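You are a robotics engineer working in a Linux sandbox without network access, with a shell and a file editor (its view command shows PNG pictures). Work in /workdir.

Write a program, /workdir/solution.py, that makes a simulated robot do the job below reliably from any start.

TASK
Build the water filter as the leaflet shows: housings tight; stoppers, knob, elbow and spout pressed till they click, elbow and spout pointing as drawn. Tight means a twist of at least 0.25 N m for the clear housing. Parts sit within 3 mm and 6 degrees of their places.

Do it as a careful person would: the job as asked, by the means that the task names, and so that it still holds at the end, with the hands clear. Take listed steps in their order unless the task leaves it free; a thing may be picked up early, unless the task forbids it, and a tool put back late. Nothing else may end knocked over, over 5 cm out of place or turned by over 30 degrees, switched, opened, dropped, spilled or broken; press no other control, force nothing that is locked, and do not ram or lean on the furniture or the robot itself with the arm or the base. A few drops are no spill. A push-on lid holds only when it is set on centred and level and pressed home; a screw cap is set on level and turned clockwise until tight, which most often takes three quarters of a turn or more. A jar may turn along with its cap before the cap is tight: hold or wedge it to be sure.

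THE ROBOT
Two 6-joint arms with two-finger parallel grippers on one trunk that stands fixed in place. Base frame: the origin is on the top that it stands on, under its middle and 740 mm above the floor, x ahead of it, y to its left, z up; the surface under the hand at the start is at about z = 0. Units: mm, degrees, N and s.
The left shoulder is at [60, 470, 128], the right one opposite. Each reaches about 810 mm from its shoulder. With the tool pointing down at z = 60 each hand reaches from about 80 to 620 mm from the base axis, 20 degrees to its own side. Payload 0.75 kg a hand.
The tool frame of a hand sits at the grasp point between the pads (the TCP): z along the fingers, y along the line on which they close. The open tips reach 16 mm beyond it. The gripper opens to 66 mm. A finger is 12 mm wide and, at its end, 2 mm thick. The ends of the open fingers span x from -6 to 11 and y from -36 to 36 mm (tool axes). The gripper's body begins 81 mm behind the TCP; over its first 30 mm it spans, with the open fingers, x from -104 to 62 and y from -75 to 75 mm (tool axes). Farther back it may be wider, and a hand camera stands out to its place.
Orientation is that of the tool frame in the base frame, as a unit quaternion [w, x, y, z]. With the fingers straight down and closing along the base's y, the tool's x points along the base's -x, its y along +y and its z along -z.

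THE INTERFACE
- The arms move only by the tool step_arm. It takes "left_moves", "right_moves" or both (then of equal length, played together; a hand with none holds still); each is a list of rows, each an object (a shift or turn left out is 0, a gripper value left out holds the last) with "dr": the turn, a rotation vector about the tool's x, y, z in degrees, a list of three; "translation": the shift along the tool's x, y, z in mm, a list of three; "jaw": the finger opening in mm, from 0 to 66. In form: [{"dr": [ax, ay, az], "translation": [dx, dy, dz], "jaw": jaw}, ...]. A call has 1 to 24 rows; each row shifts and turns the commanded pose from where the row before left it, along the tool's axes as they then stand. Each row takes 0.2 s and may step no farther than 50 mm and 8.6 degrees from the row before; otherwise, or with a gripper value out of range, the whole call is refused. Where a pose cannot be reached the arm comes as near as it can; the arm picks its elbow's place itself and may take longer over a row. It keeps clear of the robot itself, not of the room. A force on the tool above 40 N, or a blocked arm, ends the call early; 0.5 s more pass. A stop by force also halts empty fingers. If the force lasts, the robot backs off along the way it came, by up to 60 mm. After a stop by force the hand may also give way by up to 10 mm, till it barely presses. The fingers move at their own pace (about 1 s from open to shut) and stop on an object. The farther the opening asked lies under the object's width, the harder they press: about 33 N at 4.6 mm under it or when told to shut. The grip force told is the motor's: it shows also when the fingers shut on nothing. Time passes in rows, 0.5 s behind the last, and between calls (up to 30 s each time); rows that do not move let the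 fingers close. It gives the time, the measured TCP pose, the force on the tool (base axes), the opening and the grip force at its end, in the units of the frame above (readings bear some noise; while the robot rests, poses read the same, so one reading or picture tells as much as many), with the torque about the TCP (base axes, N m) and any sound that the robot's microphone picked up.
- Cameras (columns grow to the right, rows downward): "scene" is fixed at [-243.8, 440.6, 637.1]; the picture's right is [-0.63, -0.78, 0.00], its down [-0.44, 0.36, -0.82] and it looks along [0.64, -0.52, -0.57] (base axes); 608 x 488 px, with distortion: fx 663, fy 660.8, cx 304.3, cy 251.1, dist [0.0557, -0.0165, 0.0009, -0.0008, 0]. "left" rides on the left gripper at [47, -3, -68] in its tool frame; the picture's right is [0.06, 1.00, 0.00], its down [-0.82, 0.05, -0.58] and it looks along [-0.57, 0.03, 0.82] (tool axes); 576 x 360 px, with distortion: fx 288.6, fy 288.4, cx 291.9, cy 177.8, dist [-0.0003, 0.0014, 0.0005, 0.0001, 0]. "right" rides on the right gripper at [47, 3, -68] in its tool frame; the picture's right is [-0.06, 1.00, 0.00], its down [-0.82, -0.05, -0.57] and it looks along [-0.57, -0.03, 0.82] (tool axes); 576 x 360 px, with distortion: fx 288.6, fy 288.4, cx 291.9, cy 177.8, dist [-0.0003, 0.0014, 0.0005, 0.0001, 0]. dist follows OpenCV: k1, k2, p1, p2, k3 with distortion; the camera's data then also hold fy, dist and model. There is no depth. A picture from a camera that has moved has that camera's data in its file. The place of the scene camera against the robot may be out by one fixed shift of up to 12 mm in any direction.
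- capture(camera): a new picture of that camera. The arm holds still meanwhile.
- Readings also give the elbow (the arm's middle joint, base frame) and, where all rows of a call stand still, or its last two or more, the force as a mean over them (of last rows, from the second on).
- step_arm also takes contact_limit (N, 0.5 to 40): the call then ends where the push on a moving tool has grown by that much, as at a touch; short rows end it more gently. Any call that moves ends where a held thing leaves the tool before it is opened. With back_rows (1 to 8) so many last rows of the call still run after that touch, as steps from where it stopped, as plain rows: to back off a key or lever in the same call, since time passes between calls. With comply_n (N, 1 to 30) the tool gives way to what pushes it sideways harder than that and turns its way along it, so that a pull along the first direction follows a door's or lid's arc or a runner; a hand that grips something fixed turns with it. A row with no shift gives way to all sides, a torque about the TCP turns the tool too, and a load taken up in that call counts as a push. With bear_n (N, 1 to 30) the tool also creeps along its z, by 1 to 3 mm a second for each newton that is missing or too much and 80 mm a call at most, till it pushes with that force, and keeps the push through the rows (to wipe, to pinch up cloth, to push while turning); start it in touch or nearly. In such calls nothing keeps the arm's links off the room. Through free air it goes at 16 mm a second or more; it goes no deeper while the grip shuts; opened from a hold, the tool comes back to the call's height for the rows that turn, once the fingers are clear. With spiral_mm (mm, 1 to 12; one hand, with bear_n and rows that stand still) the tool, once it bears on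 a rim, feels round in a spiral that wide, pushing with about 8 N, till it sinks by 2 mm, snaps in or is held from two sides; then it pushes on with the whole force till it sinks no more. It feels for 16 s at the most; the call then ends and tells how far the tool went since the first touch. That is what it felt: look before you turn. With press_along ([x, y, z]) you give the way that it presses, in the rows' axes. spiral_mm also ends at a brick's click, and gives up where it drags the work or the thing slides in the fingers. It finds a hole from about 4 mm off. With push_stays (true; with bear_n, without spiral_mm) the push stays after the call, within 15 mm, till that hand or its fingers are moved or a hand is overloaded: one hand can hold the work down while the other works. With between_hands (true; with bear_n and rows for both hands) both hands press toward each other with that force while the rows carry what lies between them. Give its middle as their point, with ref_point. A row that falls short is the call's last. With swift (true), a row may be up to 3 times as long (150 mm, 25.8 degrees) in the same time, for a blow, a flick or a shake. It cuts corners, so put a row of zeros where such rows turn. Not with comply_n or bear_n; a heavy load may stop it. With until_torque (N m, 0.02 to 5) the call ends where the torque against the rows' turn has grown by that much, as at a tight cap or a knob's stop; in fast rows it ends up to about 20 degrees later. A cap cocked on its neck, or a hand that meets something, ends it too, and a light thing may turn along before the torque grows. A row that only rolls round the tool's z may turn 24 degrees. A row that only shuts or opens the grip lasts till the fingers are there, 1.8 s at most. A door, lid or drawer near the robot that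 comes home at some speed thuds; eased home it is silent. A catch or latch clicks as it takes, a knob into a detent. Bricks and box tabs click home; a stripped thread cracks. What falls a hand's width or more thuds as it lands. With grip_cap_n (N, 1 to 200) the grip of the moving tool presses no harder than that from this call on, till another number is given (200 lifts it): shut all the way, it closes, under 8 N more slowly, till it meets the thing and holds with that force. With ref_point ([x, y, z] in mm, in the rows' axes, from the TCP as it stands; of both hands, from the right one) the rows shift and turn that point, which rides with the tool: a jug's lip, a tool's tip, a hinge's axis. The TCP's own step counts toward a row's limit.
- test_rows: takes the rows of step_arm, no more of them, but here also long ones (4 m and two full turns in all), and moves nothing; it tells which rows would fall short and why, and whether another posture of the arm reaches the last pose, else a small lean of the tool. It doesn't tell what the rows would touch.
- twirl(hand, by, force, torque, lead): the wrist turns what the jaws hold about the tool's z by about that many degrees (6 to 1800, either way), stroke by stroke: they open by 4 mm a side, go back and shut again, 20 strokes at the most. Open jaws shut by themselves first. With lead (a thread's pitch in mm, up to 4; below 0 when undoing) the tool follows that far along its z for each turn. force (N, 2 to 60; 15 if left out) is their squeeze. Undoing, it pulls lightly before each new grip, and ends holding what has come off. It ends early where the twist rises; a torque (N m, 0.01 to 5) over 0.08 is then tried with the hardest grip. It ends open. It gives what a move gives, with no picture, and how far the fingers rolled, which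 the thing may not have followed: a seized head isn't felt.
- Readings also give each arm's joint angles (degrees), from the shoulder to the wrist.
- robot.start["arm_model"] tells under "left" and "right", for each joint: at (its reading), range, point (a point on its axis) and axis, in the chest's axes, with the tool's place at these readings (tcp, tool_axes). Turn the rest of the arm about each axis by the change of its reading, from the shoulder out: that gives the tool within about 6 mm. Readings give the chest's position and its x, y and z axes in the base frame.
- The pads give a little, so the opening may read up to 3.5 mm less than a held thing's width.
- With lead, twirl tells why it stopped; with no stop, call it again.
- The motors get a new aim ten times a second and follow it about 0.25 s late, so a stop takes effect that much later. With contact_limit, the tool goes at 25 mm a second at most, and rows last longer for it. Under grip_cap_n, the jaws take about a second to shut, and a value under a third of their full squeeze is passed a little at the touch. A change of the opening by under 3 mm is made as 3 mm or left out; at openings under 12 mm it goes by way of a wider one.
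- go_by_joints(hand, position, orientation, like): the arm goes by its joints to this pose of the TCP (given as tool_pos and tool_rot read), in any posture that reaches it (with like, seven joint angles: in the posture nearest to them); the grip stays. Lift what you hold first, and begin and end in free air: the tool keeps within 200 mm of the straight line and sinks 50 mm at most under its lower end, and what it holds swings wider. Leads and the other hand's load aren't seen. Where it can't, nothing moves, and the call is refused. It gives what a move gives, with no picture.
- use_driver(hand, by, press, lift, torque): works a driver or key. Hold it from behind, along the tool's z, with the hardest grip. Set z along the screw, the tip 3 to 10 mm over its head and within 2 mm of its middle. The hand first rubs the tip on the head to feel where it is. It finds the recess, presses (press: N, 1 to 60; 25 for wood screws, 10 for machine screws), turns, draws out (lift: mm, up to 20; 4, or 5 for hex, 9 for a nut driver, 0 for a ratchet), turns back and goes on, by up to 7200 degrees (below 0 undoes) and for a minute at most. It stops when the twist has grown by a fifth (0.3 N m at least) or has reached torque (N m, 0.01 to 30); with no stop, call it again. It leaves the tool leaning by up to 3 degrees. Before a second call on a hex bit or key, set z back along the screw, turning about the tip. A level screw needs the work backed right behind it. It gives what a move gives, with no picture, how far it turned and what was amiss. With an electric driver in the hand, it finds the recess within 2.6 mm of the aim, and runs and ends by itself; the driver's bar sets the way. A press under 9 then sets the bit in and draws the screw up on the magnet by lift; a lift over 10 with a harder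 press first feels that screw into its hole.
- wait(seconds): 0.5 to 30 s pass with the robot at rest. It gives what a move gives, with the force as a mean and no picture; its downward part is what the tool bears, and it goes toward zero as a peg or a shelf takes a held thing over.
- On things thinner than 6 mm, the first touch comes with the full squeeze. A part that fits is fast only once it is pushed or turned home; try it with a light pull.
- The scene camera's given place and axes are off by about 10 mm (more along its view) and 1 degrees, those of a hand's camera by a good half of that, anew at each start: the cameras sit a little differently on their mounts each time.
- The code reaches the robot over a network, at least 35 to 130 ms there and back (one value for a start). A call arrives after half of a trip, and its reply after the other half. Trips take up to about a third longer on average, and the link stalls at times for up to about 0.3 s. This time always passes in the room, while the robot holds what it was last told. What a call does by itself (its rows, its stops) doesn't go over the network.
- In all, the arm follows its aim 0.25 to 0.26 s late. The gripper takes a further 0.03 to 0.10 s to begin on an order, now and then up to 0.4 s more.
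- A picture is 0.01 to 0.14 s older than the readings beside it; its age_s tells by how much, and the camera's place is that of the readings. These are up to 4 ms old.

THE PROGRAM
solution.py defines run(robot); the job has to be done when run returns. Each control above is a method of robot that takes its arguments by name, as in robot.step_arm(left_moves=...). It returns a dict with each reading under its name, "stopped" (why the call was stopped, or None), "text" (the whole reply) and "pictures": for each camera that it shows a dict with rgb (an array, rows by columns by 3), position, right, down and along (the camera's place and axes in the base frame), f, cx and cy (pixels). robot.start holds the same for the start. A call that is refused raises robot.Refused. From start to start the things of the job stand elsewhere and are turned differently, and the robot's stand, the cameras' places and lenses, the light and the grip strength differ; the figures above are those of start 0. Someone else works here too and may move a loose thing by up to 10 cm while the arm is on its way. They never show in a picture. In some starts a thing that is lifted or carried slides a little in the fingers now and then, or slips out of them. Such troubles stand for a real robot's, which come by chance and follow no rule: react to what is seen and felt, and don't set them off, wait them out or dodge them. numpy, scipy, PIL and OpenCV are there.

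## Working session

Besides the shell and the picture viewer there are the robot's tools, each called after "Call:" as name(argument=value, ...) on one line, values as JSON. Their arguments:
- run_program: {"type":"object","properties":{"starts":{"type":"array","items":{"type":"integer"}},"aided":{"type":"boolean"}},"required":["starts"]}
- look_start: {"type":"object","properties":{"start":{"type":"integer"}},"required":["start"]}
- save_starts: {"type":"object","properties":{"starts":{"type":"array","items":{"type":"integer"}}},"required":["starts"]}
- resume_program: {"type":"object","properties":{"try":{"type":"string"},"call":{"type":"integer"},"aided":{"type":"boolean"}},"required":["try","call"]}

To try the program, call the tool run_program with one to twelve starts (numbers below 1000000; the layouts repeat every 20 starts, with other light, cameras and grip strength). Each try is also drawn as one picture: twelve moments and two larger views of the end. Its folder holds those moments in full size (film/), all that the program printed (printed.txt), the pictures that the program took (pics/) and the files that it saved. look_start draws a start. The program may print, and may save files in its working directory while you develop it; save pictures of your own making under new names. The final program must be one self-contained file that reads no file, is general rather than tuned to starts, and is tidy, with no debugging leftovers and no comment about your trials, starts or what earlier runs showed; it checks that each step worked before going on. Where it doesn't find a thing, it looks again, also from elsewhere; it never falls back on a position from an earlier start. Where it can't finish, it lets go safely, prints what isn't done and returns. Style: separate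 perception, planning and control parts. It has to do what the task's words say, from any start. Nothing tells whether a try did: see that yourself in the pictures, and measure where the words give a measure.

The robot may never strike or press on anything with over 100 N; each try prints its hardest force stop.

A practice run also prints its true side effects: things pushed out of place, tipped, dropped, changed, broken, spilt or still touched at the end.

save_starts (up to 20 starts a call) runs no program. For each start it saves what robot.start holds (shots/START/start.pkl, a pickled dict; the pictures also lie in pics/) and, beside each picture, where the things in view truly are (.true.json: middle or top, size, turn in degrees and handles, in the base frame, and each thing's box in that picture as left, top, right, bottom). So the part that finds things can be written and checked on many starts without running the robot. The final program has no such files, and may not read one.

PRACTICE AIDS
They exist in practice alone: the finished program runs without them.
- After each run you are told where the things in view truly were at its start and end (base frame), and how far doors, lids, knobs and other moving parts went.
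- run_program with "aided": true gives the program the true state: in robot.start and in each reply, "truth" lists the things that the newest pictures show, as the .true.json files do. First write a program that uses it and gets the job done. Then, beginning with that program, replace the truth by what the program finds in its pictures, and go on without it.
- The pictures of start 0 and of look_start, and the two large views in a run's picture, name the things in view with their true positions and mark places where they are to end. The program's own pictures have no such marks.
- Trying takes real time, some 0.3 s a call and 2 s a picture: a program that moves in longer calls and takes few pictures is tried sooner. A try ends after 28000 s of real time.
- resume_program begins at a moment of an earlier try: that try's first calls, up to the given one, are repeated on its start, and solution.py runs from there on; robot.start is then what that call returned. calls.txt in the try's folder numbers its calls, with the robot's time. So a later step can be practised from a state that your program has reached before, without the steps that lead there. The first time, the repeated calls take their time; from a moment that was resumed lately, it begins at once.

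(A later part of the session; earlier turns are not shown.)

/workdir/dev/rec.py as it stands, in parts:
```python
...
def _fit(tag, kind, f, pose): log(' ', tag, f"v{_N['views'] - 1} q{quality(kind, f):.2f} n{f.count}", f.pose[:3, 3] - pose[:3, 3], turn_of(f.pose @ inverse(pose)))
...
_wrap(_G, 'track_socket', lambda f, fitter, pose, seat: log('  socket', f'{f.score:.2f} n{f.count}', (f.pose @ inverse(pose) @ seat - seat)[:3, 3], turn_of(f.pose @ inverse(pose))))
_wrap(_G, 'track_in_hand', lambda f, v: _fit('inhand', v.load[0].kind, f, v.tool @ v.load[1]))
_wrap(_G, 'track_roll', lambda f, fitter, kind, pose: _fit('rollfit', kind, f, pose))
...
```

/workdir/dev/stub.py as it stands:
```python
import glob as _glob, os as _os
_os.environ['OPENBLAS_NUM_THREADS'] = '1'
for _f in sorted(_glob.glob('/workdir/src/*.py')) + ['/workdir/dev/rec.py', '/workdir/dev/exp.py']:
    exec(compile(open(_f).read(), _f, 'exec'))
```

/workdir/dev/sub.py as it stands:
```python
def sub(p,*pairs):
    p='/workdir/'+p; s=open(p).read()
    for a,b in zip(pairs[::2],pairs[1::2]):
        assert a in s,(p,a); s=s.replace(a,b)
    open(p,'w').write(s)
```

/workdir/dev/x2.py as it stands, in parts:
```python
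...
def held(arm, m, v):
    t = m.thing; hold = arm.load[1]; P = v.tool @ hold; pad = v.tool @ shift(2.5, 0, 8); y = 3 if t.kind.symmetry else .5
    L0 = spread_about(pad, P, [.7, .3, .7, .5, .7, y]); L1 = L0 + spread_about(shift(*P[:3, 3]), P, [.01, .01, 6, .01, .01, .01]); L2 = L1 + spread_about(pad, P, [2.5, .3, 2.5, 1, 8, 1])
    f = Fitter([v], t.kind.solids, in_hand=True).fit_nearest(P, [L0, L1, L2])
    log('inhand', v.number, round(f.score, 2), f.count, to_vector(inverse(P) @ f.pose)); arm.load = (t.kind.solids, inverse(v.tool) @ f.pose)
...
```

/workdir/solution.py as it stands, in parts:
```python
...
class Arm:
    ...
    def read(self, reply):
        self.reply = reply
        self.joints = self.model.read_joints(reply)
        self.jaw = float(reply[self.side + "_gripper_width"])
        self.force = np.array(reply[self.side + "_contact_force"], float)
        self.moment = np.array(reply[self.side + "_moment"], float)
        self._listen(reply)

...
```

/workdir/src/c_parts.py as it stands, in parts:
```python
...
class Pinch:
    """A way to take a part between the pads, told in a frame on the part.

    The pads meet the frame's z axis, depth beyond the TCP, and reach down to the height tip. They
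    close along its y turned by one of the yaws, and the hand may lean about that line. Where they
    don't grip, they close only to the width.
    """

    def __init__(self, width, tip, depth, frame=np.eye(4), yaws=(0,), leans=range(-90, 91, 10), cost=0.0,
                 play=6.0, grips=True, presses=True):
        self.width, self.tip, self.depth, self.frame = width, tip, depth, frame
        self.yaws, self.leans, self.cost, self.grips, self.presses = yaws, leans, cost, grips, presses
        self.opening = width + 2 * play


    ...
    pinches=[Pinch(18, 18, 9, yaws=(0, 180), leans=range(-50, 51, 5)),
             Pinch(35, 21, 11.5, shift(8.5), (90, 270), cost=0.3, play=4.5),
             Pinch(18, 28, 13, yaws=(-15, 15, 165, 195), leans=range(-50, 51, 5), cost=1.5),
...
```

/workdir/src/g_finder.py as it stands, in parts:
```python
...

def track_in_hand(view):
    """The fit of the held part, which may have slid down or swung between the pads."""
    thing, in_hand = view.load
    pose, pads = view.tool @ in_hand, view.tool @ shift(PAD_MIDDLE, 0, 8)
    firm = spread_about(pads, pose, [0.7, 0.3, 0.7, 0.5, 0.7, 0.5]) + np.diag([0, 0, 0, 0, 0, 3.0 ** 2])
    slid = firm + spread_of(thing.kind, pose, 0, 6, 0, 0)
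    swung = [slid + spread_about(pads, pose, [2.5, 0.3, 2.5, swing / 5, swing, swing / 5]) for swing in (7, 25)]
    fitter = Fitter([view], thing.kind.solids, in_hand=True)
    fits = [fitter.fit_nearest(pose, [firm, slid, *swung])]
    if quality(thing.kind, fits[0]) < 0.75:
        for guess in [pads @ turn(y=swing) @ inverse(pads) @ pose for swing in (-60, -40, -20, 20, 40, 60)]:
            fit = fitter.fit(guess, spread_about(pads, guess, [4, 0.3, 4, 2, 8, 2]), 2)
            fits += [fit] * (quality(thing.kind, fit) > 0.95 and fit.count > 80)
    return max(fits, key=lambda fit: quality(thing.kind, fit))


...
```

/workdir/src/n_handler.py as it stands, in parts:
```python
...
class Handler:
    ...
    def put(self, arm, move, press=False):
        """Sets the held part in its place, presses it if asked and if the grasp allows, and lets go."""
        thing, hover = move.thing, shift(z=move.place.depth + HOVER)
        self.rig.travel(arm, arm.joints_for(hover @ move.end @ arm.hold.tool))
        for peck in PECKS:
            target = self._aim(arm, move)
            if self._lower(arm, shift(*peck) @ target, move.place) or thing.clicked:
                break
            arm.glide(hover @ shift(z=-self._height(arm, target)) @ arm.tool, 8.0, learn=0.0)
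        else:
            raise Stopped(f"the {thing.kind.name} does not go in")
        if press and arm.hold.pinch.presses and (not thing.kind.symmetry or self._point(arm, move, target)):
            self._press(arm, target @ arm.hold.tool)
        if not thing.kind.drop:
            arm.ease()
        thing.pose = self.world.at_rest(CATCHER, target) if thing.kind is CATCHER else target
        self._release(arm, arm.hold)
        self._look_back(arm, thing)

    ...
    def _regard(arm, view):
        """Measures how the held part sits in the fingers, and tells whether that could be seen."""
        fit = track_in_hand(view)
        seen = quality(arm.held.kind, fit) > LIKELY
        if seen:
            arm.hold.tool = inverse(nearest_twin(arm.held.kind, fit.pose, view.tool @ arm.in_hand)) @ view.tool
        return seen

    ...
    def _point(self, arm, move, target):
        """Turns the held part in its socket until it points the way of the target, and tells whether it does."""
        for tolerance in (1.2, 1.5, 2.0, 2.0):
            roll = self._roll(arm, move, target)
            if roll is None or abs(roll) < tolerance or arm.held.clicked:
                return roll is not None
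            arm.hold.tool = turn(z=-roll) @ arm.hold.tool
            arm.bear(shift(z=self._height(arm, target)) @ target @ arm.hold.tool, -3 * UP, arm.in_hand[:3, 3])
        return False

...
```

View /workdir/view/a.jpg

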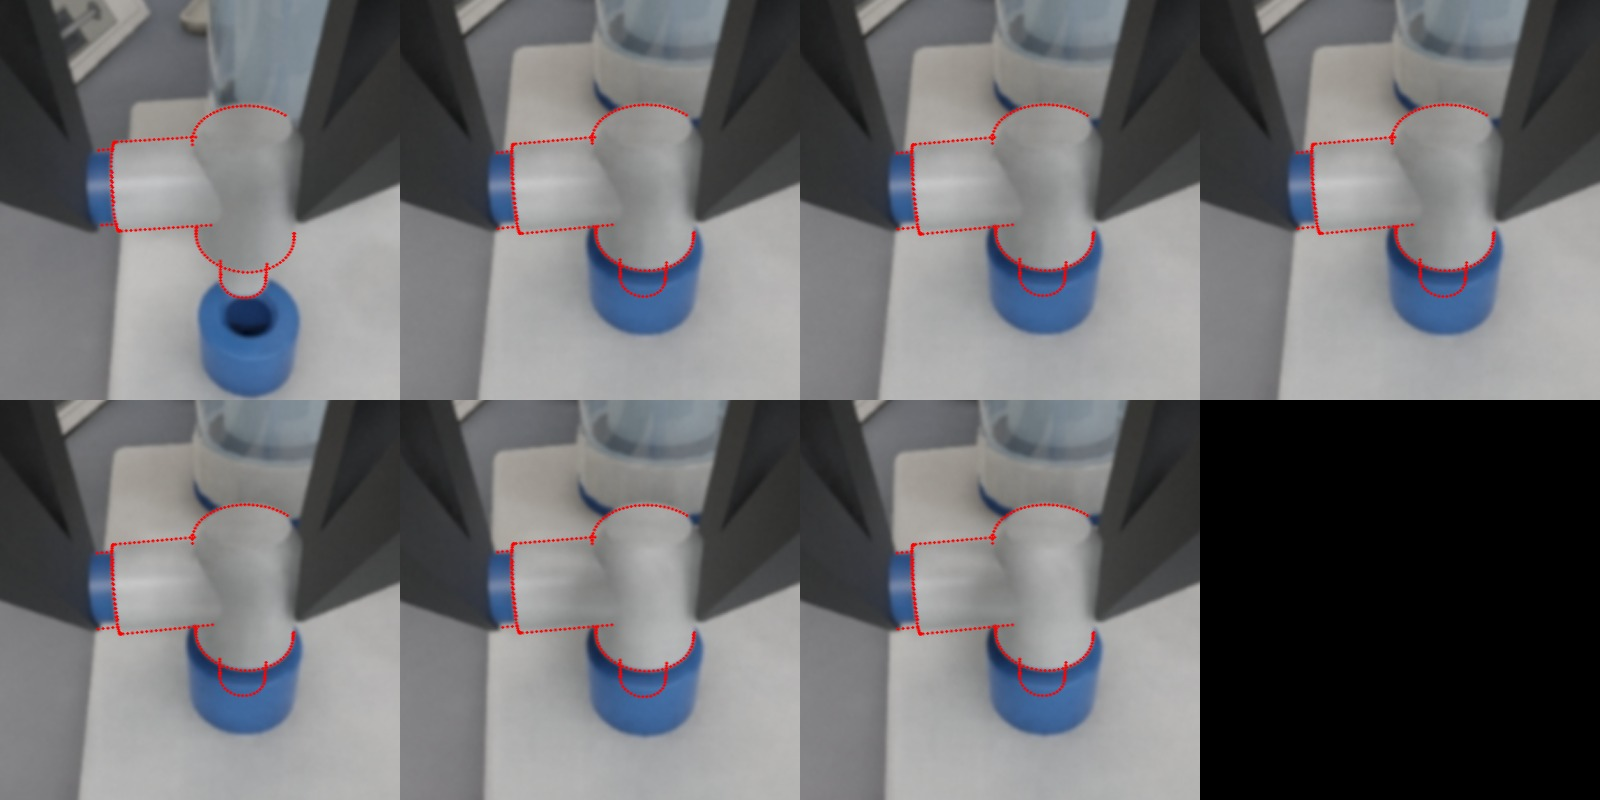

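```bash
cd /workdir && python3 - <<'E'
exec(open('/workdir/dev/sub.py').read())
sub('src/c_parts.py', """    don't grip, they close only to the width.
""", """    don't grip, they close only to the width. Where they steer, a pad on a flat face keeps the part from rolling.
""", "play=6.0, grips=True, presses=True):", "play=6.0, grips=True, presses=True, steers=False):",
"""        self.yaws, self.leans, self.cost, self.grips, self.presses = yaws, leans, cost, grips, presses
        self.opening = width + 2 * play
""", """        self.yaws, self.leans, self.cost, self.opening = yaws, leans, cost, width + 2 * play
        self.grips, self.presses, self.steers = grips, presses, steers
""", "(90, 270), cost=0.3, play=4.5),", "(90, 270), cost=0.3, play=4.5, steers=True),")
sub('src/g_finder.py', '''def track_in_hand(view):
    """The fit of the held part, which may have slid down or swung between the pads."""''', '''def track_in_hand(view, roll):
    """The fit of the held part, which may have slid down or swung between the pads, or rolled by about this much."""''',
 "np.diag([0, 0, 0, 0, 0, 3.0 ** 2])", "np.diag([0, 0, 0, 0, 0, roll ** 2])")
sub('src/n_handler.py', "fit = track_in_hand(view)", "fit = track_in_hand(view, 0.0 if arm.hold.pinch.steers else 3.0)",
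 "if press and arm.hold.pinch.presses and (not thing.kind.symmetry or self._point(arm, move, target)):",
 "if press and arm.hold.pinch.presses and self._point(arm, move, target):",
 '''and tells whether it does."""
        for tolerance in (1.2''', '''and tells whether it does."""
        if arm.hold.pinch.steers or not arm.held.kind.symmetry:
            return True
        for tolerance in (1.2''')
sub('dev/rec.py', "lambda f, v: _fit('inhand'", "lambda f, v, r: _fit('inhand'")
E
awk 'length>120 {print FILENAME": "FNR": "length}' src/*.py; cp dev/stub.py solution.py; cat dev/exp.py; rm -rf runs/044_*/pics runs/044_*/film
```

```text
(no output)
```

Call:
run_program(starts=[171,172,177,179,178,180,186,189], aided=true)

```text
start 171: the program ran to its end; ended at 1286 s after 785 calls; force stops 0; side effects: none; picture: runs/047_start171/film.png
truly, at the start (base frame, mm): filter base middle [293.0, 7.0, 33.0], turned 26.0 degrees; seal ring middle [266.0, 374.0, 14.0], turned -90.0 degrees; sediment cartridge middle [443.0, 206.0, 49.0], turned -90.0 degrees; seal ring middle [266.0, 290.0, 14.0], turned -90.0 degrees; carbon cartridge middle [443.0, 374.0, 49.0], turned -90.0 degrees; seal ring middle [266.0, 206.0, 14.0], turned -90.0 degrees; ceramic cartridge middle [443.0, 290.0, 49.0], turned -90.0 degrees; drip catcher middle [263.0, -390.0, 14.0], turned -90.0 degrees; green stopper middle [363.0, 374.0, 13.0], turned -90.0 degrees; clear housing middle [446.0, -266.0, 72.0], turned -90.0 degrees; green stopper middle [334.0, 327.0, 13.0], turned 64.0 degrees; clear housing middle [446.0, -350.0, 72.0], turned -90.0 degrees; green stopper middle [331.0, 231.0, 13.0], turned -13.0 degrees; clear housing middle [446.0, -434.0,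 72.0], turned -90.0 degrees; inlet elbow middle [353.0, -245.0, 12.0], turned 6.0 degrees; valve knob middle [298.0, -312.0, 13.0], turned 121.0 degrees
truly, at the end (base frame, mm): filter base middle [291.0, 7.0, 33.0], turned 25.0 degrees; seal ring middle [363.0, 78.0, 35.0], turned 26.0 degrees; sediment cartridge middle [190.0, -2.0, 94.0], turned -124.0 degrees; carbon cartridge middle [276.0, 38.0, 94.0], turned 130.0 degrees; ceramic cartridge middle [362.0, 78.0, 94.0], turned 116.0 degrees; drip catcher middle [337.0, -21.0, 42.0], turned -155.0 degrees; green stopper middle [276.0, 38.0, 140.0], turned -80.0 degrees; clear housing middle [276.0, 38.0, 105.0], turned -41.0 degrees; clear housing middle [190.0, -2.0, 105.0], turned 50.0 degrees; clear housing middle [362.0, 78.0, 105.0], turned 50.0 degrees; inlet elbow middle [194.0, -86.0, 52.0], turned 25.0 degrees; valve knob middle [262.0, -55.0, 46.0], turned -63.0 degrees; spout middle [378.0, 0.0, 110.0], turned 24.0 degrees; parts tray middle [345.0, -350.0, 12.0], turned -90.0 degrees; parts tray middle [348.0, 290.0, 6.0], turned -90.0 degrees; red towel middle [449.0, 640.0, 23.0], its own corners [[488.0, 670.0, 6.0], [494.0, 757.0, 15.0], [461.0, 627.0, 56.0], [371.0, 523.0, 1.0]], 20% lying open

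start 172: the program ran to its end; ended at 1235 s after 770 calls; force stops 0; side effects: none; picture: runs/047_start172/film.png
truly, at the start (base frame, mm): filter base middle [294.0, -51.0, 33.0], turned 171.0 degrees; seal ring middle [261.0, 313.0, 14.0], turned -89.0 degrees; sediment cartridge middle [441.0, 149.0, 49.0], turned -89.0 degrees; seal ring middle [263.0, 229.0, 14.0], turned -89.0 degrees; carbon cartridge middle [438.0, 317.0, 49.0], turned -89.0 degrees; seal ring middle [265.0, 145.0, 14.0], turned -89.0 degrees; ceramic cartridge middle [440.0, 233.0, 49.0], turned -89.0 degrees; drip catcher middle [294.0, -450.0, 14.0], turned 178.0 degrees; green stopper middle [358.0, 315.0, 13.0], turned -89.0 degrees; clear housing middle [446.0, -316.0, 72.0], turned -90.0 degrees; green stopper middle [321.0, 130.0, 13.0], turned -132.0 degrees; clear housing middle [446.0, -400.0, 72.0], turned -90.0 degrees; green stopper middle [388.0, 112.0, 13.0], turned -64.0 degrees; clear housing middle [446.0, -484.0, 72.0], turned -90.0 degrees; inlet elbow middle [366.0, -329.0, 12.0], turned 77.0 degrees; valve knob middle [255.0, -384.0, 13.0], turned 126.0 degrees
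truly, at the end (base frame, mm): filter base middle [294.0, -53.0, 33.0], turned 171.0 degrees; seal ring middle [195.0, -71.0, 35.0], turned 67.0 degrees; sediment cartridge middle [382.0, -101.0, 94.0], turned 172.0 degrees; seal ring middle [289.0, -87.0, 35.0], turned 66.0 degrees; carbon cartridge middle [288.0, -86.0, 94.0], turned -143.0 degrees; seal ring middle [382.0, -103.0, 34.0], turned 77.0 degrees; ceramic cartridge middle [195.0, -71.0, 94.0], turned -143.0 degrees; drip catcher middle [272.0, -4.0, 42.0], turned 171.0 degrees; clear housing middle [382.0, -102.0, 105.0], turned 102.0 degrees; clear housing middle [288.0, -86.0, 105.0], turned -87.0 degrees; clear housing middle [195.0, -71.0, 105.0], turned 122.0 degrees; inlet elbow middle [426.0, -30.0, 52.0], turned 171.0 degrees; valve knob middle [352.0, -18.0, 46.0], turned -153.0 degrees; spout middle [226.0, 1.0, 110.0], turned 169.0 degrees; parts tray middle [345.0, -399.0, 12.0], turned -90.0 degrees; red towel middle [449.0, 590.0, 23.0], its own corners [[488.0, 620.0, 6.0], [494.0, 707.0, 15.0], [461.0, 577.0, 56.0], [371.0, 473.0, 1.0]], 20% lying open

start 177: the program ran to its end; ended at 1458 s after 968 calls; force stops 0; side effects: none; picture: runs/047_start177/film.png
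truly, at the start (base frame, mm): filter base middle [272.0, -12.0, 33.0], turned 0.0 degrees; seal ring middle [263.0, 371.0, 14.0], turned -92.0 degrees; sediment cartridge middle [433.0, 196.0, 49.0], turned -92.0 degrees; seal ring middle [259.0, 287.0, 14.0], turned -92.0 degrees; carbon cartridge middle [439.0, 364.0, 49.0], turned -92.0 degrees; seal ring middle [256.0, 203.0, 14.0], turned -92.0 degrees; ceramic cartridge middle [436.0, 280.0, 49.0], turned -92.0 degrees; drip catcher middle [292.0, -350.0, 14.0], turned 111.0 degrees; green stopper middle [359.0, 367.0, 13.0], turned -92.0 degrees; clear housing middle [446.0, -266.0, 72.0], turned -90.0 degrees; green stopper middle [383.0, 221.0, 13.0], turned -90.0 degrees; clear housing middle [446.0, -350.0, 72.0], turned -90.0 degrees; green stopper middle [326.0, 218.0, 13.0], turned -72.0 degrees; clear housing middle [446.0, -434.0, 72.0], turned -90.0 degrees; inlet elbow middle [386.0, -246.0, 12.0], turned -120.0 degrees; valve knob middle [264.0, -239.0, 13.0], turned 42.0 degrees
truly, at the end (base frame, mm): filter base middle [269.0, -13.0, 33.0], turned -1.0 degrees; seal ring middle [365.0, 20.0, 35.0], turned 87.0 degrees; sediment cartridge middle [175.0, 23.0, 94.0], turned -123.0 degrees; seal ring middle [175.0, 23.0, 35.0], turned 57.0 degrees; carbon cartridge middle [270.0, 21.0, 94.0], turned 42.0 degrees; seal ring middle [269.0, 22.0, 34.0], turned 41.0 degrees; ceramic cartridge middle [365.0, 19.0, 94.0], turned -123.0 degrees; drip catcher middle [298.0, -58.0, 42.0], turned -1.0 degrees; clear housing middle [365.0, 20.0, 105.0], turned -65.0 degrees; green stopper middle [175.0, 23.0, 140.0], turned 5.0 degrees; clear housing middle [270.0, 21.0, 105.0], turned -170.0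 degrees; green stopper middle [270.0, 21.0, 140.0], turned -73.0 degrees; clear housing middle [175.0, 22.0, 105.0], turned -141.0 degrees; inlet elbow middle [142.0, -55.0, 52.0], turned 1.0 degrees; valve knob middle [217.0, -56.0, 46.0], turned -124.0 degrees; spout middle [345.0, -58.0, 110.0], turned 0.0 degrees

start 179: the program ran to its end; ended at 1583 s after 1006 calls; force stops 0; side effects: none; picture: runs/047_start179/film.png
truly, at the start (base frame, mm): filter base middle [297.0, -82.0, 33.0], turned -165.0 degrees; seal ring middle [266.0, 274.0, 14.0], turned -90.0 degrees; sediment cartridge middle [443.0, 106.0, 49.0], turned -90.0 degrees; seal ring middle [266.0, 190.0, 14.0], turned -90.0 degrees; carbon cartridge middle [443.0, 274.0, 49.0], turned -90.0 degrees; seal ring middle [266.0, 106.0, 14.0], turned -90.0 degrees; ceramic cartridge middle [443.0, 190.0, 49.0], turned -90.0 degrees; drip catcher middle [257.0, -451.0, 14.0], turned 71.0 degrees; green stopper middle [363.0, 274.0, 13.0], turned -90.0 degrees; clear housing middle [446.0, -366.0, 72.0], turned -90.0 degrees; green stopper middle [361.0, 82.0, 13.0], turned -60.0 degrees; clear housing middle [446.0, -450.0, 72.0], turned -90.0 degrees; green stopper middle [320.0, 203.0, 13.0], turned 163.0 degrees; clear housing middle [446.0, -534.0, 72.0], turned -90.0 degrees; inlet elbow middle [398.0, -341.0, 12.0], turned -93.0 degrees; valve knob middle [297.0, -339.0, 13.0], turned 123.0 degrees
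truly, at the end (base frame, mm): filter base middle [297.0, -82.0, 33.0], turned -165.0 degrees; seal ring middle [214.0, -140.0, 35.0], turned 62.0 degrees; sediment cartridge middle [397.0, -90.0, 94.0], turned -179.0 degrees; seal ring middle [307.0, -115.0, 35.0], turned 61.0 degrees; carbon cartridge middle [305.0, -115.0, 94.0], turned -118.0 degrees; seal ring middle [396.0, -90.0, 35.0], turned -44.0 degrees; ceramic cartridge middle [214.0, -140.0, 94.0], turned -135.0 degrees; drip catcher middle [256.0, -47.0, 42.0], turned -165.0 degrees; clear housing middle [305.0, -115.0, 105.0], turned -50.0 degrees; green stopper middle [397.0, -90.0, 140.0], turned -48.0 degrees; clear housing middle [214.0, -140.0, 105.0], turned -153.0 degrees; green stopper middle [214.0, -140.0, 140.0], turned -47.0 degrees; clear housing middle [397.0, -90.0, 105.0], turned -139.0 degrees; inlet elbow middle [407.0, -7.0, 52.0], turned -163.0 degrees; valve knob middle [335.0, -26.0, 46.0], turned 169.0 degrees; spout middle [212.0, -60.0, 110.0], turned -165.0 degrees

start 178: the program ran to its end; ended at 1375 s after 860 calls; force stops 0; side effects: none; picture: runs/047_start178/film.png
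truly, at the start (base frame, mm): filter base middle [368.0, -138.0, 33.0], turned -78.0 degrees; seal ring middle [254.0, 310.0, 14.0], turned -89.0 degrees; sediment cartridge middle [433.0, 145.0, 49.0], turned -89.0 degrees; seal ring middle [255.0, 226.0, 14.0], turned -89.0 degrees; carbon cartridge middle [431.0, 313.0, 49.0], turned -89.0 degrees; seal ring middle [256.0, 142.0, 14.0], turned -89.0 degrees; ceramic cartridge middle [432.0, 229.0, 49.0], turned -89.0 degrees; drip catcher middle [263.0, -490.0, 14.0], turned -90.0 degrees; green stopper middle [351.0, 312.0, 13.0], turned -89.0 degrees; clear housing middle [446.0, -366.0, 72.0], turned -90.0 degrees; green stopper middle [376.0, 217.0, 13.0], turned -94.0 degrees; clear housing middle [446.0, -450.0, 72.0], turned -90.0 degrees; green stopper middle [342.0, 83.0, 9.0], turned 79.0 degrees; clear housing middle [446.0, -534.0, 72.0], turned -90.0 degrees; inlet elbow middle [315.0, -507.0, 12.0], turned -64.0 degrees; valve knob middle [296.0, -379.0, 13.0], turned -81.0 degrees
truly, at the end (base frame, mm): filter base middle [367.0, -139.0, 33.0], turned -77.0 degrees; seal ring middle [421.0, -223.0, 35.0], turned 30.0 degrees; sediment cartridge middle [380.0, -39.0, 94.0], turned -152.0 degrees; seal ring middle [380.0, -38.0, 35.0], turned 28.0 degrees; carbon cartridge middle [400.0, -131.0, 94.0], turned 0.0 degrees; seal ring middle [401.0, -131.0, 35.0], turned -62.0 degrees; ceramic cartridge middle [421.0, -224.0, 94.0], turned -146.0 degrees; drip catcher middle [330.0, -178.0, 42.0], turned 103.0 degrees; clear housing middle [421.0, -224.0, 105.0], turned -6.0 degrees; green stopper middle [421.0, -224.0, 140.0], turned -126.0 degrees; clear housing middle [400.0, -131.0,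 105.0], turned -157.0 degrees; clear housing middle [379.0, -38.0, 105.0], turned -171.0 degrees; inlet elbow middle [296.0, -25.0, 52.0], turned -78.0 degrees; valve knob middle [313.0, -97.0, 46.0], turned 139.0 degrees; spout middle [341.0, -222.0, 110.0], turned -77.0 degrees; parts tray middle [348.0, -449.0, 12.0], turned -90.0 degrees

start 180: the program ran to its end; ended at 1490 s after 915 calls; force stops 0; side effects: none; picture: runs/047_start180/film.png
truly, at the start (base frame, mm): filter base middle [365.0, -134.0, 33.0], turned 110.0 degrees; seal ring middle [316.0, 274.0, 14.0], turned -90.0 degrees; sediment cartridge middle [493.0, 106.0, 49.0], turned -90.0 degrees; seal ring middle [316.0, 190.0, 14.0], turned -90.0 degrees; carbon cartridge middle [493.0, 274.0, 49.0], turned -90.0 degrees; seal ring middle [316.0, 106.0, 14.0], turned -90.0 degrees; ceramic cartridge middle [493.0, 190.0, 49.0], turned -90.0 degrees; drip catcher middle [354.0, -493.0, 14.0], turned -111.0 degrees; green stopper middle [413.0, 274.0, 13.0], turned -90.0 degrees; clear housing middle [496.0, -366.0, 72.0], turned -90.0 degrees; green stopper middle [379.0, 174.0, 13.0], turned -43.0 degrees; clear housing middle [496.0, -450.0, 72.0], turned -90.0 degrees; green stopper middle [402.0, 233.0, 13.0], turned 163.0 degrees; clear housing middle [496.0, -534.0, 72.0], turned -90.0 degrees; inlet elbow middle [384.0, -361.0, 12.0], turned 178.0 degrees; valve knob middle [313.0, -375.0, 13.0], turned -90.0 degrees
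truly, at the end (base frame, mm): filter base middle [366.0, -134.0, 33.0], turned 110.0 degrees; seal ring middle [301.0, -55.0, 35.0], turned 80.0 degrees; sediment cartridge middle [366.0, -235.0, 94.0], turned 123.0 degrees; seal ring middle [333.0, -145.0, 35.0], turned 154.0 degrees; carbon cartridge middle [334.0, -145.0, 94.0], turned -145.0 degrees; ceramic cartridge middle [301.0, -56.0, 94.0], turned -176.0 degrees; drip catcher middle [398.0, -91.0, 42.0], turned 110.0 degrees; green stopper middle [301.0, -56.0, 140.0], turned 64.0 degrees; clear housing middle [302.0, -56.0, 105.0], turned -32.0 degrees; clear housing middle [366.0, -235.0, 105.0], turned -149.0 degrees; green stopper middle [334.0, -145.0, 140.0], turned 19.0 degrees; clear housing middle [334.0, -145.0, 105.0], turned 150.0 degrees; inlet elbow middle [450.0, -238.0, 52.0], turned 109.0 degrees; valve knob middle [425.0, -168.0, 46.0], turned -71.0 degrees; spout middle [382.0, -47.0, 110.0], turned 110.0 degrees; parts tray middle [397.0, -450.0, 12.0], turned -90.0 degrees

start 186: the program ran to its end; ended at 1269 s after 788 calls; force stops 0; side effects: none; picture: runs/047_start186/film.png
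truly, at the start (base frame, mm): filter base middle [282.0, -28.0, 33.0], turned 7.0 degrees; seal ring middle [266.0, 374.0, 14.0], turned -90.0 degrees; sediment cartridge middle [443.0, 206.0, 49.0], turned -90.0 degrees; seal ring middle [266.0, 290.0, 14.0], turned -90.0 degrees; carbon cartridge middle [443.0, 374.0, 49.0], turned -90.0 degrees; seal ring middle [266.0, 206.0, 14.0], turned -90.0 degrees; ceramic cartridge middle [443.0, 290.0, 49.0], turned -90.0 degrees; drip catcher middle [285.0, -413.0, 14.0], turned 144.0 degrees; green stopper middle [363.0, 374.0, 13.0], turned -90.0 degrees; clear housing middle [446.0, -266.0, 72.0], turned -90.0 degrees; green stopper middle [363.0, 290.0, 13.0], turned -90.0 degrees; clear housing middle [446.0, -350.0, 72.0], turned -90.0 degrees; green stopper middle [384.0, 225.0, 13.0], turned -143.0 degrees; clear housing middle [446.0, -434.0, 72.0], turned -90.0 degrees; inlet elbow middle [327.0, -292.0, 12.0], turned -114.0 degrees; valve knob middle [298.0, -249.0, 13.0], turned -155.0 degrees
truly, at the end (base frame, mm): filter base middle [281.0, -29.0, 33.0], turned 6.0 degrees; seal ring middle [372.0, 14.0, 35.0], turned 97.0 degrees; sediment cartridge middle [184.0, -4.0, 94.0], turned -114.0 degrees; seal ring middle [183.0, -5.0, 34.0], turned 45.0 degrees; carbon cartridge middle [278.0, 5.0, 94.0], turned 45.0 degrees; seal ring middle [278.0, 6.0, 34.0], turned 96.0 degrees; ceramic cartridge middle [372.0, 15.0, 94.0], turned -115.0 degrees; drip catcher middle [315.0, -71.0, 42.0], turned 6.0 degrees; green stopper middle [372.0, 15.0, 140.0], turned 96.0 degrees; clear housing middle [373.0, 14.0, 105.0], turned -59.0 degrees; green stopper middle [278.0, 5.0, 140.0], turned 81.0 degrees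; clear housing middle [278.0, 5.0, 105.0], turned -170.0 degrees; green stopper middle [184.0, -4.0, 140.0], turned 102.0 degrees; clear housing middle [184.0, -5.0, 105.0], turned -151.0 degrees; inlet elbow middle [160.0, -85.0, 52.0], turned 5.0 degrees; valve knob middle [234.0, -78.0, 46.0], turned 31.0 degrees

start 189: the program ran to its end; ended at 1371 s after 808 calls; force stops 0; side effects: none; picture: runs/047_start189/film.png
truly, at the start (base frame, mm): filter base middle [326.0, -167.0, 33.0], turned -157.0 degrees; seal ring middle [316.0, 274.0, 14.0], turned -90.0 degrees; sediment cartridge middle [493.0, 106.0, 49.0], turned -90.0 degrees; seal ring middle [316.0, 190.0, 14.0], turned -90.0 degrees; carbon cartridge middle [493.0, 274.0, 49.0], turned -90.0 degrees; seal ring middle [316.0, 106.0, 14.0], turned -90.0 degrees; ceramic cartridge middle [493.0, 190.0, 49.0], turned -90.0 degrees; drip catcher middle [306.0, -509.0, 14.0], turned -130.0 degrees; green stopper middle [413.0, 274.0, 13.0], turned -90.0 degrees; clear housing middle [483.0, -360.0, 72.0], turned -88.0 degrees; green stopper middle [388.0, 72.0, 13.0], turned 80.0 degrees; clear housing middle [485.0, -444.0, 72.0], turned -88.0 degrees; green stopper middle [353.0, 42.0, 9.0], turned -103.0 degrees; clear housing middle [488.0, -528.0, 72.0], turned -88.0 degrees; inlet elbow middle [317.0, -423.0, 12.0], turned 150.0 degrees; valve knob middle [412.0, -365.0, 13.0], turned -83.0 degrees
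truly, at the end (base frame, mm): filter base middle [324.0, -170.0, 33.0], turned -158.0 degrees; seal ring middle [249.0, -238.0, 34.0], turned 172.0 degrees; sediment cartridge middle [425.0, -165.0, 94.0], turned -81.0 degrees; seal ring middle [337.0, -201.0, 35.0], turned 7.0 degrees; carbon cartridge middle [338.0, -202.0, 94.0], turned -67.0 degrees; seal ring middle [424.0, -166.0, 35.0], turned -53.0 degrees; ceramic cartridge middle [250.0, -237.0, 94.0], turned 143.0 degrees; drip catcher middle [280.0, -140.0, 42.0], turned -158.0 degrees; green stopper middle [250.0, -237.0, 140.0], turned -52.0 degrees; clear housing middle [337.0, -201.0, 105.0], turned 50.0 degrees; clear housing middle [249.0, -238.0, 105.0], turned 124.0 degrees; green stopper middle [425.0, -165.0, 140.0], turned 12.0 degrees; clear housing middle [425.0, -165.0, 105.0], turned -175.0 degrees; inlet elbow middle [425.0, -81.0, 52.0], turned -158.0 degrees; valve knob middle [356.0, -110.0, 46.0], turned -16.0 degrees; spout middle [237.0, -157.0, 110.0], turned -156.0 degrees
```

```bash
cd /workdir; for d in runs/047*; do echo == $d; grep "FAILURE\|BLOCKED\|POKE\|STANCE\|SEARCH\|END\|thud\|left the" $d/log.txt | cut -c1-200; echo snaps $(grep -c "heard.*snap" $d/log.txt); grep "windup.*True" $d/log.txt | cut -c1-120;  grep "EXAMINE.*spout" $d/log.txt | tail -1; done
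```

```text
== runs/047_start171
[785] END 1286s cpu 156s views 93
snaps 6
[381]   windup 1108 True [-20, 15, 59]
[472]   windup 1104 True [-23, 16, 43, 60]
[554]   windup 1095 True [-17, 32, 28, 45]
[784] EXAMINE True spout [374.2  -4.8 108.1] y23 t1 
== runs/047_start172
[770] END 1235s cpu 166s views 87
snaps 6
[401]   windup 1094 True [-23, 19, 55]
[492]   windup 1095 True [-15, 25, 33, 41, 47]
[576]   windup 1104 True [-23, 34, 50]
[769] EXAMINE True spout [221.5   1.9 108.5] y169 t1 
== runs/047_start177
[805]   lower BLOCKED [-1.6  1.3 -4.6] f [4.2 5.8 5.5]
[817]   lower BLOCKED [ 0.2 -2.1  9.9] f [-7.  -7.2  4.1]
[833]   lower BLOCKED [-0.4 -0.8 10. ] f [1.1 1.8 9.3]
[849]   lower BLOCKED [ 0.3  0.  10. ] f [-7.1 -6.5  4.1]
[863]   lower BLOCKED [-1.1 -0.9 -4.5] f [-3.2 -2.9  1.7]
[878]   lower BLOCKED [-0.  -0.3  9.8] f [-8.5 -9.   5.7]
[879] FAILURE Stopped('the spout does not go in') ['_bring', 'put']
[968] END 1458s cpu 165s views 114
snaps 6
[400]   windup 1097 True [-29, 13, 55]
[492]   windup 1098 True [-22, 18, 52]
[599]   windup 1094 True [-16, 21, 34, 44, 56]
[967] EXAMINE True spout [343.1 -59.4 109.4] y-1 t0 
== runs/047_start178
[860] END 1375s cpu 165s views 101
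snaps 6
[485]   windup 1100 True [-19, 31, 57]
[566]   windup 1107 True [-17, 25, 45, 59]
[639]   windup 1101 True [-22, 47]
[859] EXAMINE True spout [ 345.5 -221.9  109.5] y-77 t1 
== runs/047_start179
[284]   lower BLOCKED [0.6 0.9 9.7] f [-0.2  3.9  7.1]
[293]   lower BLOCKED [-0.5  0.7  9.4] f [-0.5  1.6  8.4]
[306]   lower BLOCKED [0.7 1.7 9.7] f [ 0.7 -1.2  8.1]
[317]   lower BLOCKED [-0.5  2.   4.4] f [-3.   8.3  6.6]
[329]   lower BLOCKED [-1.6 -0.1  4.7] f [ 1.1 -8.  12.4]
[340]   lower BLOCKED [-1.6  1.3 10.4] f [ 0.6 -2.4  9.7]
[341] FAILURE Stopped('the stopper does not go in') ['_bring', 'put']
[763] FAILURE Lost('the elbow is not where it was') ['_bring', 'put', 'travel', 'follow', 'drive', 'send']
[763] SEARCH elbow [ 339.2 -383.8   18. ] y21 t1 TRUE [ 422. -395.   12.] y-22.0 t90
[841] FAILURE Lost('the elbow is not where it was') []
[841] SEARCH elbow [ 350.7 -416.9   23.2] y31 t0 TRUE [ 290. -356.   15.] y-58.0 t97
[941] FAILURE Failure('the spout has moved') ['_bring', 'take', '_grip']
[1006] END 1583s cpu 230s views 142
snaps 6
[512]   windup 1109 True [-21, 28, 41, 50]
[588]   windup 1096 True [-18, 52]
[672]   windup 1099 True [-22, 45]
[1005] EXAMINE True spout [213.4 -60.5 109.1] y-165 t0 
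== runs/047_start180
[692] FAILURE Lost('the elbow is not where it was') ['_bring', 'take', '_grip']
[692] SEARCH elbow [ 382.8 -363.8   13. ] y177 t90 TRUE [ 329. -374.   12.] y178.0 t90
[836]   lower BLOCKED [ 1.1  0.2 -3.5] f [4.1 5.2 4.3]
[915] END 1490s cpu 220s views 114
snaps 6
[404]   windup 1111 True [-26, 14, 56]
[486]   windup 1111 True [-14, 50]
[569]   windup 1101 True [-5, 53]
[914] EXAMINE True spout [379.4 -49.  109. ] y110 t1 
== runs/047_start186
[788] END 1269s cpu 149s views 93
snaps 6
[385]   windup 1103 True [-25, 22, 48]
[480]   windup 1097 True [-22, 42, 58]
[585]   windup 1086 True [-23, 43, 55]
[787] EXAMINE True spout [354.9 -64.3 108.7] y5 t0 
== runs/047_start189
[282] STANCE press stopper [ 426.1 -159.9  141.2] y23 t0 askew 0.0 right w0 lean0 cost0.2
[298] POKE True
[808] END 1371s cpu 159s views 91
snaps 6
[442]   windup 1108 True [-11, 6, 5, 6, 13, 18, 29, 40, 55]
[522]   windup 1100 True [-25, 37, 44]
[606]   windup 1136 True [-26, 39, 52]
[807] EXAMINE True spout [ 235.8 -155.7  109.9] y-156 t0 
```

```bash
cd /workdir && awk -F'[][]' '$2>=775 && $2<=968' runs/047_start177/log.txt | grep -v "bear" | cut -c1-170; echo; awk -F'[][]' '$2>=262 && $2<=400' runs/047_start179/log.txt | grep -v "bear" | cut -c1-170
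```

```text
[775]   find v82 r30 elbow ['1.13  [141.1 -55.7  51.3] y1 t1']
[775]   socket 0.64 n638 [ 0.  -0.3  0.2] [-0.   0.   0.1]
[775] EXAMINE True elbow [141.1 -56.1  51.3] y1 t1 TRUE [143. -55.  52.] y1.0 t0
[775] MOVE spout [ 359.2 -394.5   78.5] y-90 t4 right w9 lean10 cost6.6 -> [386.2 -55.4  34.3] d16.0,16.0 1207s
[779]   track v83 q1.15 n282 [-1.2 -1.1 -0.2] [ 0.6  1.5 -0.2]
[786]   grip jaw 8.4 32.8 off [-0.4  0.1 -1. ] 
[789]   inhand v84 q1.21 n291 [ -3.7   2.4 -10.3] [-1.5 -0.6 -0.1]
[789]   socket 0.69 n52 [-1.7 -0.2 -0.1] [-0.   0.   0.1]
[805]   inhand v85 q1.00 n289 [ 0.4 -0.5  0.1] [-0.6 -0.6  0.4]
[805]   lower BLOCKED [-1.6  1.3 -4.6] f [4.2 5.8 5.5]
[807]   inhand v86 q0.89 n291 [-0.8  0.4 -0.4] [0.2 0.5 0.1]
[807]   socket 0.70 n112 [-0.7 -1.7 -0.5] [-0.1  0.1 -0.2]
[817]   inhand v87 q1.01 n298 [1.2 0.8 0.3] [ 0.7 -0.6 -1. ]
[817]   lower BLOCKED [ 0.2 -2.1  9.9] f [-7.  -7.2  4.1]
[819]   inhand v88 q1.05 n295 [-0.1 -0.2  0.3] [ 0.   0.2 -0.6]
[819]   socket 0.75 n99 [-0.2 -0.1 -0.4] [-0.1  0.  -0.3]
[833]   inhand v89 q0.95 n295 [-0.1 -0.1  0. ] [-0.1 -0.  -0. ]
[833]   lower BLOCKED [-0.4 -0.8 10. ] f [1.1 1.8 9.3]
[835]   inhand v90 q0.95 n294 [-0.4  0.3 -0.2] [ 0.2  0.3 -0.3]
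[835]   socket 0.74 n96 [-0.2 -0.2 -0.5] [-0.1  0.  -0. ]
[849]   inhand v91 q1.01 n295 [0.3 0.2 0.1] [ 0.1 -0.1 -0.5]
[849]   lower BLOCKED [ 0.3  0.  10. ] f [-7.1 -6.5  4.1]
[851]   inhand v92 q0.98 n294 [-0.1 -0.1  0.1] [ 0.1  0.2 -0.2]
[851]   socket 0.71 n95 [ 0.2  0.  -0.4] [-0.1  0.   0. ]
[863]   inhand v93 q1.04 n293 [ 0.2 -0.9  0.2] [-0.9 -0.4  0.2]
[863]   lower BLOCKED [-1.1 -0.9 -4.5] f [-3.2 -2.9  1.7]
[865]   inhand v94 q0.90 n293 [-0.9  0.2 -0.4] [0.1 0.6 0.1]
[865]   socket 0.71 n102 [-0.4 -0.6 -0.4] [-0.1  0.  -0. ]
[878]   inhand v95 q1.06 n293 [0.9 0.6 0. ] [ 0.4 -0.5 -0.4]
[878]   lower BLOCKED [-0.  -0.3  9.8] f [-8.5 -9.   5.7]
[879] FAILURE Stopped('the spout does not go in') ['_bring', 'put']
[882]   inhand v96 q0.97 n294 [-0.5 -0.   0.3] [ 0.2  0.3 -0.1]
[882]   socket 0.74 n139 [1.5 0.4 0.3] [-0.  -0.  -0.1]
[895]   inhand v97 q1.02 n294 [-0.6 -0.4  0. ] [-0.4  0.3  0.5]
[895]   lower ok [0.2 2.  4. ] f [-2.6 -1.9  5.8]
[899]   track v98 q1.05 n254 [ 0.1  1.5 -0.3] [ 1.3 -1.4  0.6]
[899]   put spout [350.8 -31.  111.7] y-40 t2 sure 
[906]   find v101 r30 right tray ['1.00  [ 342.2 -351.9    6.8] y-180 t0']
[906] EXAMINE True right tray [ 342.2 -351.9    6.5] y-180 t0 
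[906] MOVE spout [350.8 -31.  111.7] y-40 t2 right w9 lean20 cost6.7 -> [384.7 -57.9  34.3] d16.0,16.0 1342s
[909]   track v102 q1.17 n323 [ 0.9 -1.9  1.4] [-0.7 -2.3 -2.1]
[917]   grip jaw 8.4 32.9 off [-0.6  0.2  0.1] 
[921]   inhand v103 q0.98 n288 [-1.4  0.8 -0.9] [-0.1  1.1 -0.2]
[921]   socket 0.76 n188 [ 0.3 -0.1  0.2] [-0.  0.  0.]
[930]   lower ok [-0.2 -1.   3.4] f [6.6 6.4 8.4]
[942]   socket 0.61 n373 [0.2 0.5 0.2] [-0.  -0.   0.1]
[943]   rollfit v106 q1.13 n596 [ 0.5  0.5 -2. ] [-1.8 -1.4  5.2]
[943]   ROLL 5.35  TRUE [269. -13.  33.] y-1.0 t0
[952]   socket 0.62 n394 [-0.5  0.2  0.3] [-0.  -0.  -0.1]
[953]   rollfit v109 q1.06 n613 [ 0.5  0.7 -1.5] [-1.7 -1.1 -0.5]
[953]   ROLL -0.46  TRUE [269. -13.  33.] y-1.0 t0
[955] << heard: snap
[959]   track v110 q1.13 n355 [ 0.1  0.2 -0.5] [-0.2  0.1  0.7]
[959]   put spout [343.3 -57.6 108.1] y0 t0 sure 
[967]   find v113 r30 spout ['1.10  [343.  -58.5 109.4] y-1 t0']
[967]   socket 0.73 n461 [ 0.1 -1.  -0. ] [-0.  -0.  -0.1]
[967] EXAMINE True spout [343.1 -59.4 109.4] y-1 t0 
[968] END 1458s cpu 165s views 114

[262]   track v41 q0.98 n94 [0.3 0.1 0.5] [ 0.1  0.  -0. ]
[268]   grip jaw 22.3 33.2 off [ 0.6 -0.1  1. ] TRUE [363. 274.  13.] y-90.0 t0
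[272]   inhand v42 q0.98 n117 [-1.9  1.9  2.7] [8.1 9.1 0. ]
[272]   socket 0.70 n384 [ 0.8  0.4 -0.3] [-0.   0.   0.2]
[272]   socket 0.00 n0 [ 0.  0. -0.] [0. 0. 0.]
[284]   inhand v43 q1.01 n117 [-0.2 -0.  -1.2] [-0.   0.1 -0. ]
[284]   lower BLOCKED [0.6 0.9 9.7] f [-0.2  3.9  7.1]
[286]   inhand v44 q1.03 n116 [ 0.   0.  -0.2] [0.1 0.1 0. ]
[286]   socket 0.82 n225 [-0.4  0.4 -0. ] [-0.   0.1 -0.3]
[286]   socket 0.94 n30 [ 0.3 -0.2 -0. ] [ 0.  0. -0.]
[293]   inhand v45 q1.00 n115 [-0.  0.  0.] [-0.1  0.   0. ]
[293]   lower BLOCKED [-0.5  0.7  9.4] f [-0.5  1.6  8.4]
[295]   inhand v46 q1.01 n116 [-0.  -0.1 -0.1] [-0.1  0.  -0. ]
[295]   socket 0.83 n233 [ 0.1  0.2 -0.1] [-0.   0.  -0.2]
[295]   socket 0.98 n25 [ 0.4 -0.2 -0. ] [ 0.  0. -0.]
[306]   inhand v47 q1.01 n117 [-0.  0.  0.] [-0.   0.1  0. ]
[306]   lower BLOCKED [0.7 1.7 9.7] f [ 0.7 -1.2  8.1]
[308]   inhand v48 q1.03 n117 [-0. -0. -0.] [0.  0.1 0. ]
[308]   socket 0.83 n226 [ 0.2  0.2 -0.1] [-0.  0. -0.]
[308]   socket 0.98 n31 [-0.   1.4  0. ] [-0. -0. -0.]
[317]   inhand v49 q1.02 n116 [0.  0.1 0.5] [-0.  0.  0.]
[317]   lower BLOCKED [-0.5  2.   4.4] f [-3.   8.3  6.6]
[319]   inhand v50 q0.80 n117 [ 0.2  0.  -0.1] [-0.  -0.1  0. ]
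[319]   socket 0.82 n262 [ 0.1  0.2 -0.4] [-0.   0.   0.1]
[319]   socket 0.00 n0 [0. 0. 0.] [-0.  0.  0.]
[329]   inhand v51 q1.02 n116 [-0.2 -0.1  0.2] [-0.1  0.  -0. ]
[329]   lower BLOCKED [-1.6 -0.1  4.7] f [ 1.1 -8.  12.4]
[331]   inhand v52 q1.03 n117 [-0.  -0.1 -0.3] [ 0. -0. -0.]
[331]   socket 0.82 n244 [-0.  -0.1 -0.1] [-0.  0. -0.]
[331]   socket 0.67 n22 [ 0.2 -0.2 -0. ] [ 0.  0. -0.]
[340]   inhand v53 q1.03 n117 [-0.   0.   0.1] [-0.1  0.   0. ]
[340]   lower BLOCKED [-1.6  1.3 10.4] f [ 0.6 -2.4  9.7]
[341] FAILURE Stopped('the stopper does not go in') ['_bring', 'put']
[345]   inhand v54 q0.99 n113 [-0.  -0.  -0.1] [-0.3 -0.   0. ]
[355]   lower ok [0.4 0.3 2.1] f [-1.3  3.8 14.3]
[359]   track v55 q1.03 n96 [-0.1  3.4  0.9] [-0.  0.  0.]
[359]   put stopper [165.  160.    8.9] y90 t0 UNSURE TRUE [165. 163.   9.] y-121.0 t0
[366]   find v58 r30 stopper ['0.98  [165.  163.5   9.6] y90 t0']
[366] EXAMINE True stopper [165.  163.5   9.6] y90 t0 TRUE [165. 163.   9.] y-121.0 t0
[366] MOVE stopper [165.  163.5   9.6] y90 t0 right w23.5 lean-20 cost9.7 -> [ 308.1 -113.6  131.3] d0.0,8.0 504s
[370]   track v59 q1.03 n92 [-0.9 -0.9  0.8] [ 0.2  0.1 -0. ]
[381]   grip jaw 22.3 33.1 off [0.3 0.  0.4] TRUE [164. 163.   9.] y-121.0 t0
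[385]   inhand v60 q1.07 n105 [-0.1  0.2 -0.1] [0.1 0.1 0. ]
[385]   socket 0.83 n294 [ 0.5 -0.9  0.3] [-0.   0.1  0.5]
[385]   socket 0.65 n31 [ 0.6  0.7 -0. ] [-0.  0. -0.]
[392]   lower ok [-0.4  0.1  2.2] f [-1.  -0.5  9.3]
[394] << heard: snap
[398]   track v61 q1.05 n71 [-0.1  0.4  0.8] [-0. -0.  0.]
[398]   put stopper [ 308.6 -114.1  141.3] y120 t0 sure TRUE [ 306. -115.  140.] y-105.0 t0
[398] MOVE stopper [319.7 204.8  13. ] y180 t0 left w23.5 lean-30 cost10.7 -> [ 216.9 -139.7  131.3] d0.0,8.0 544s
```

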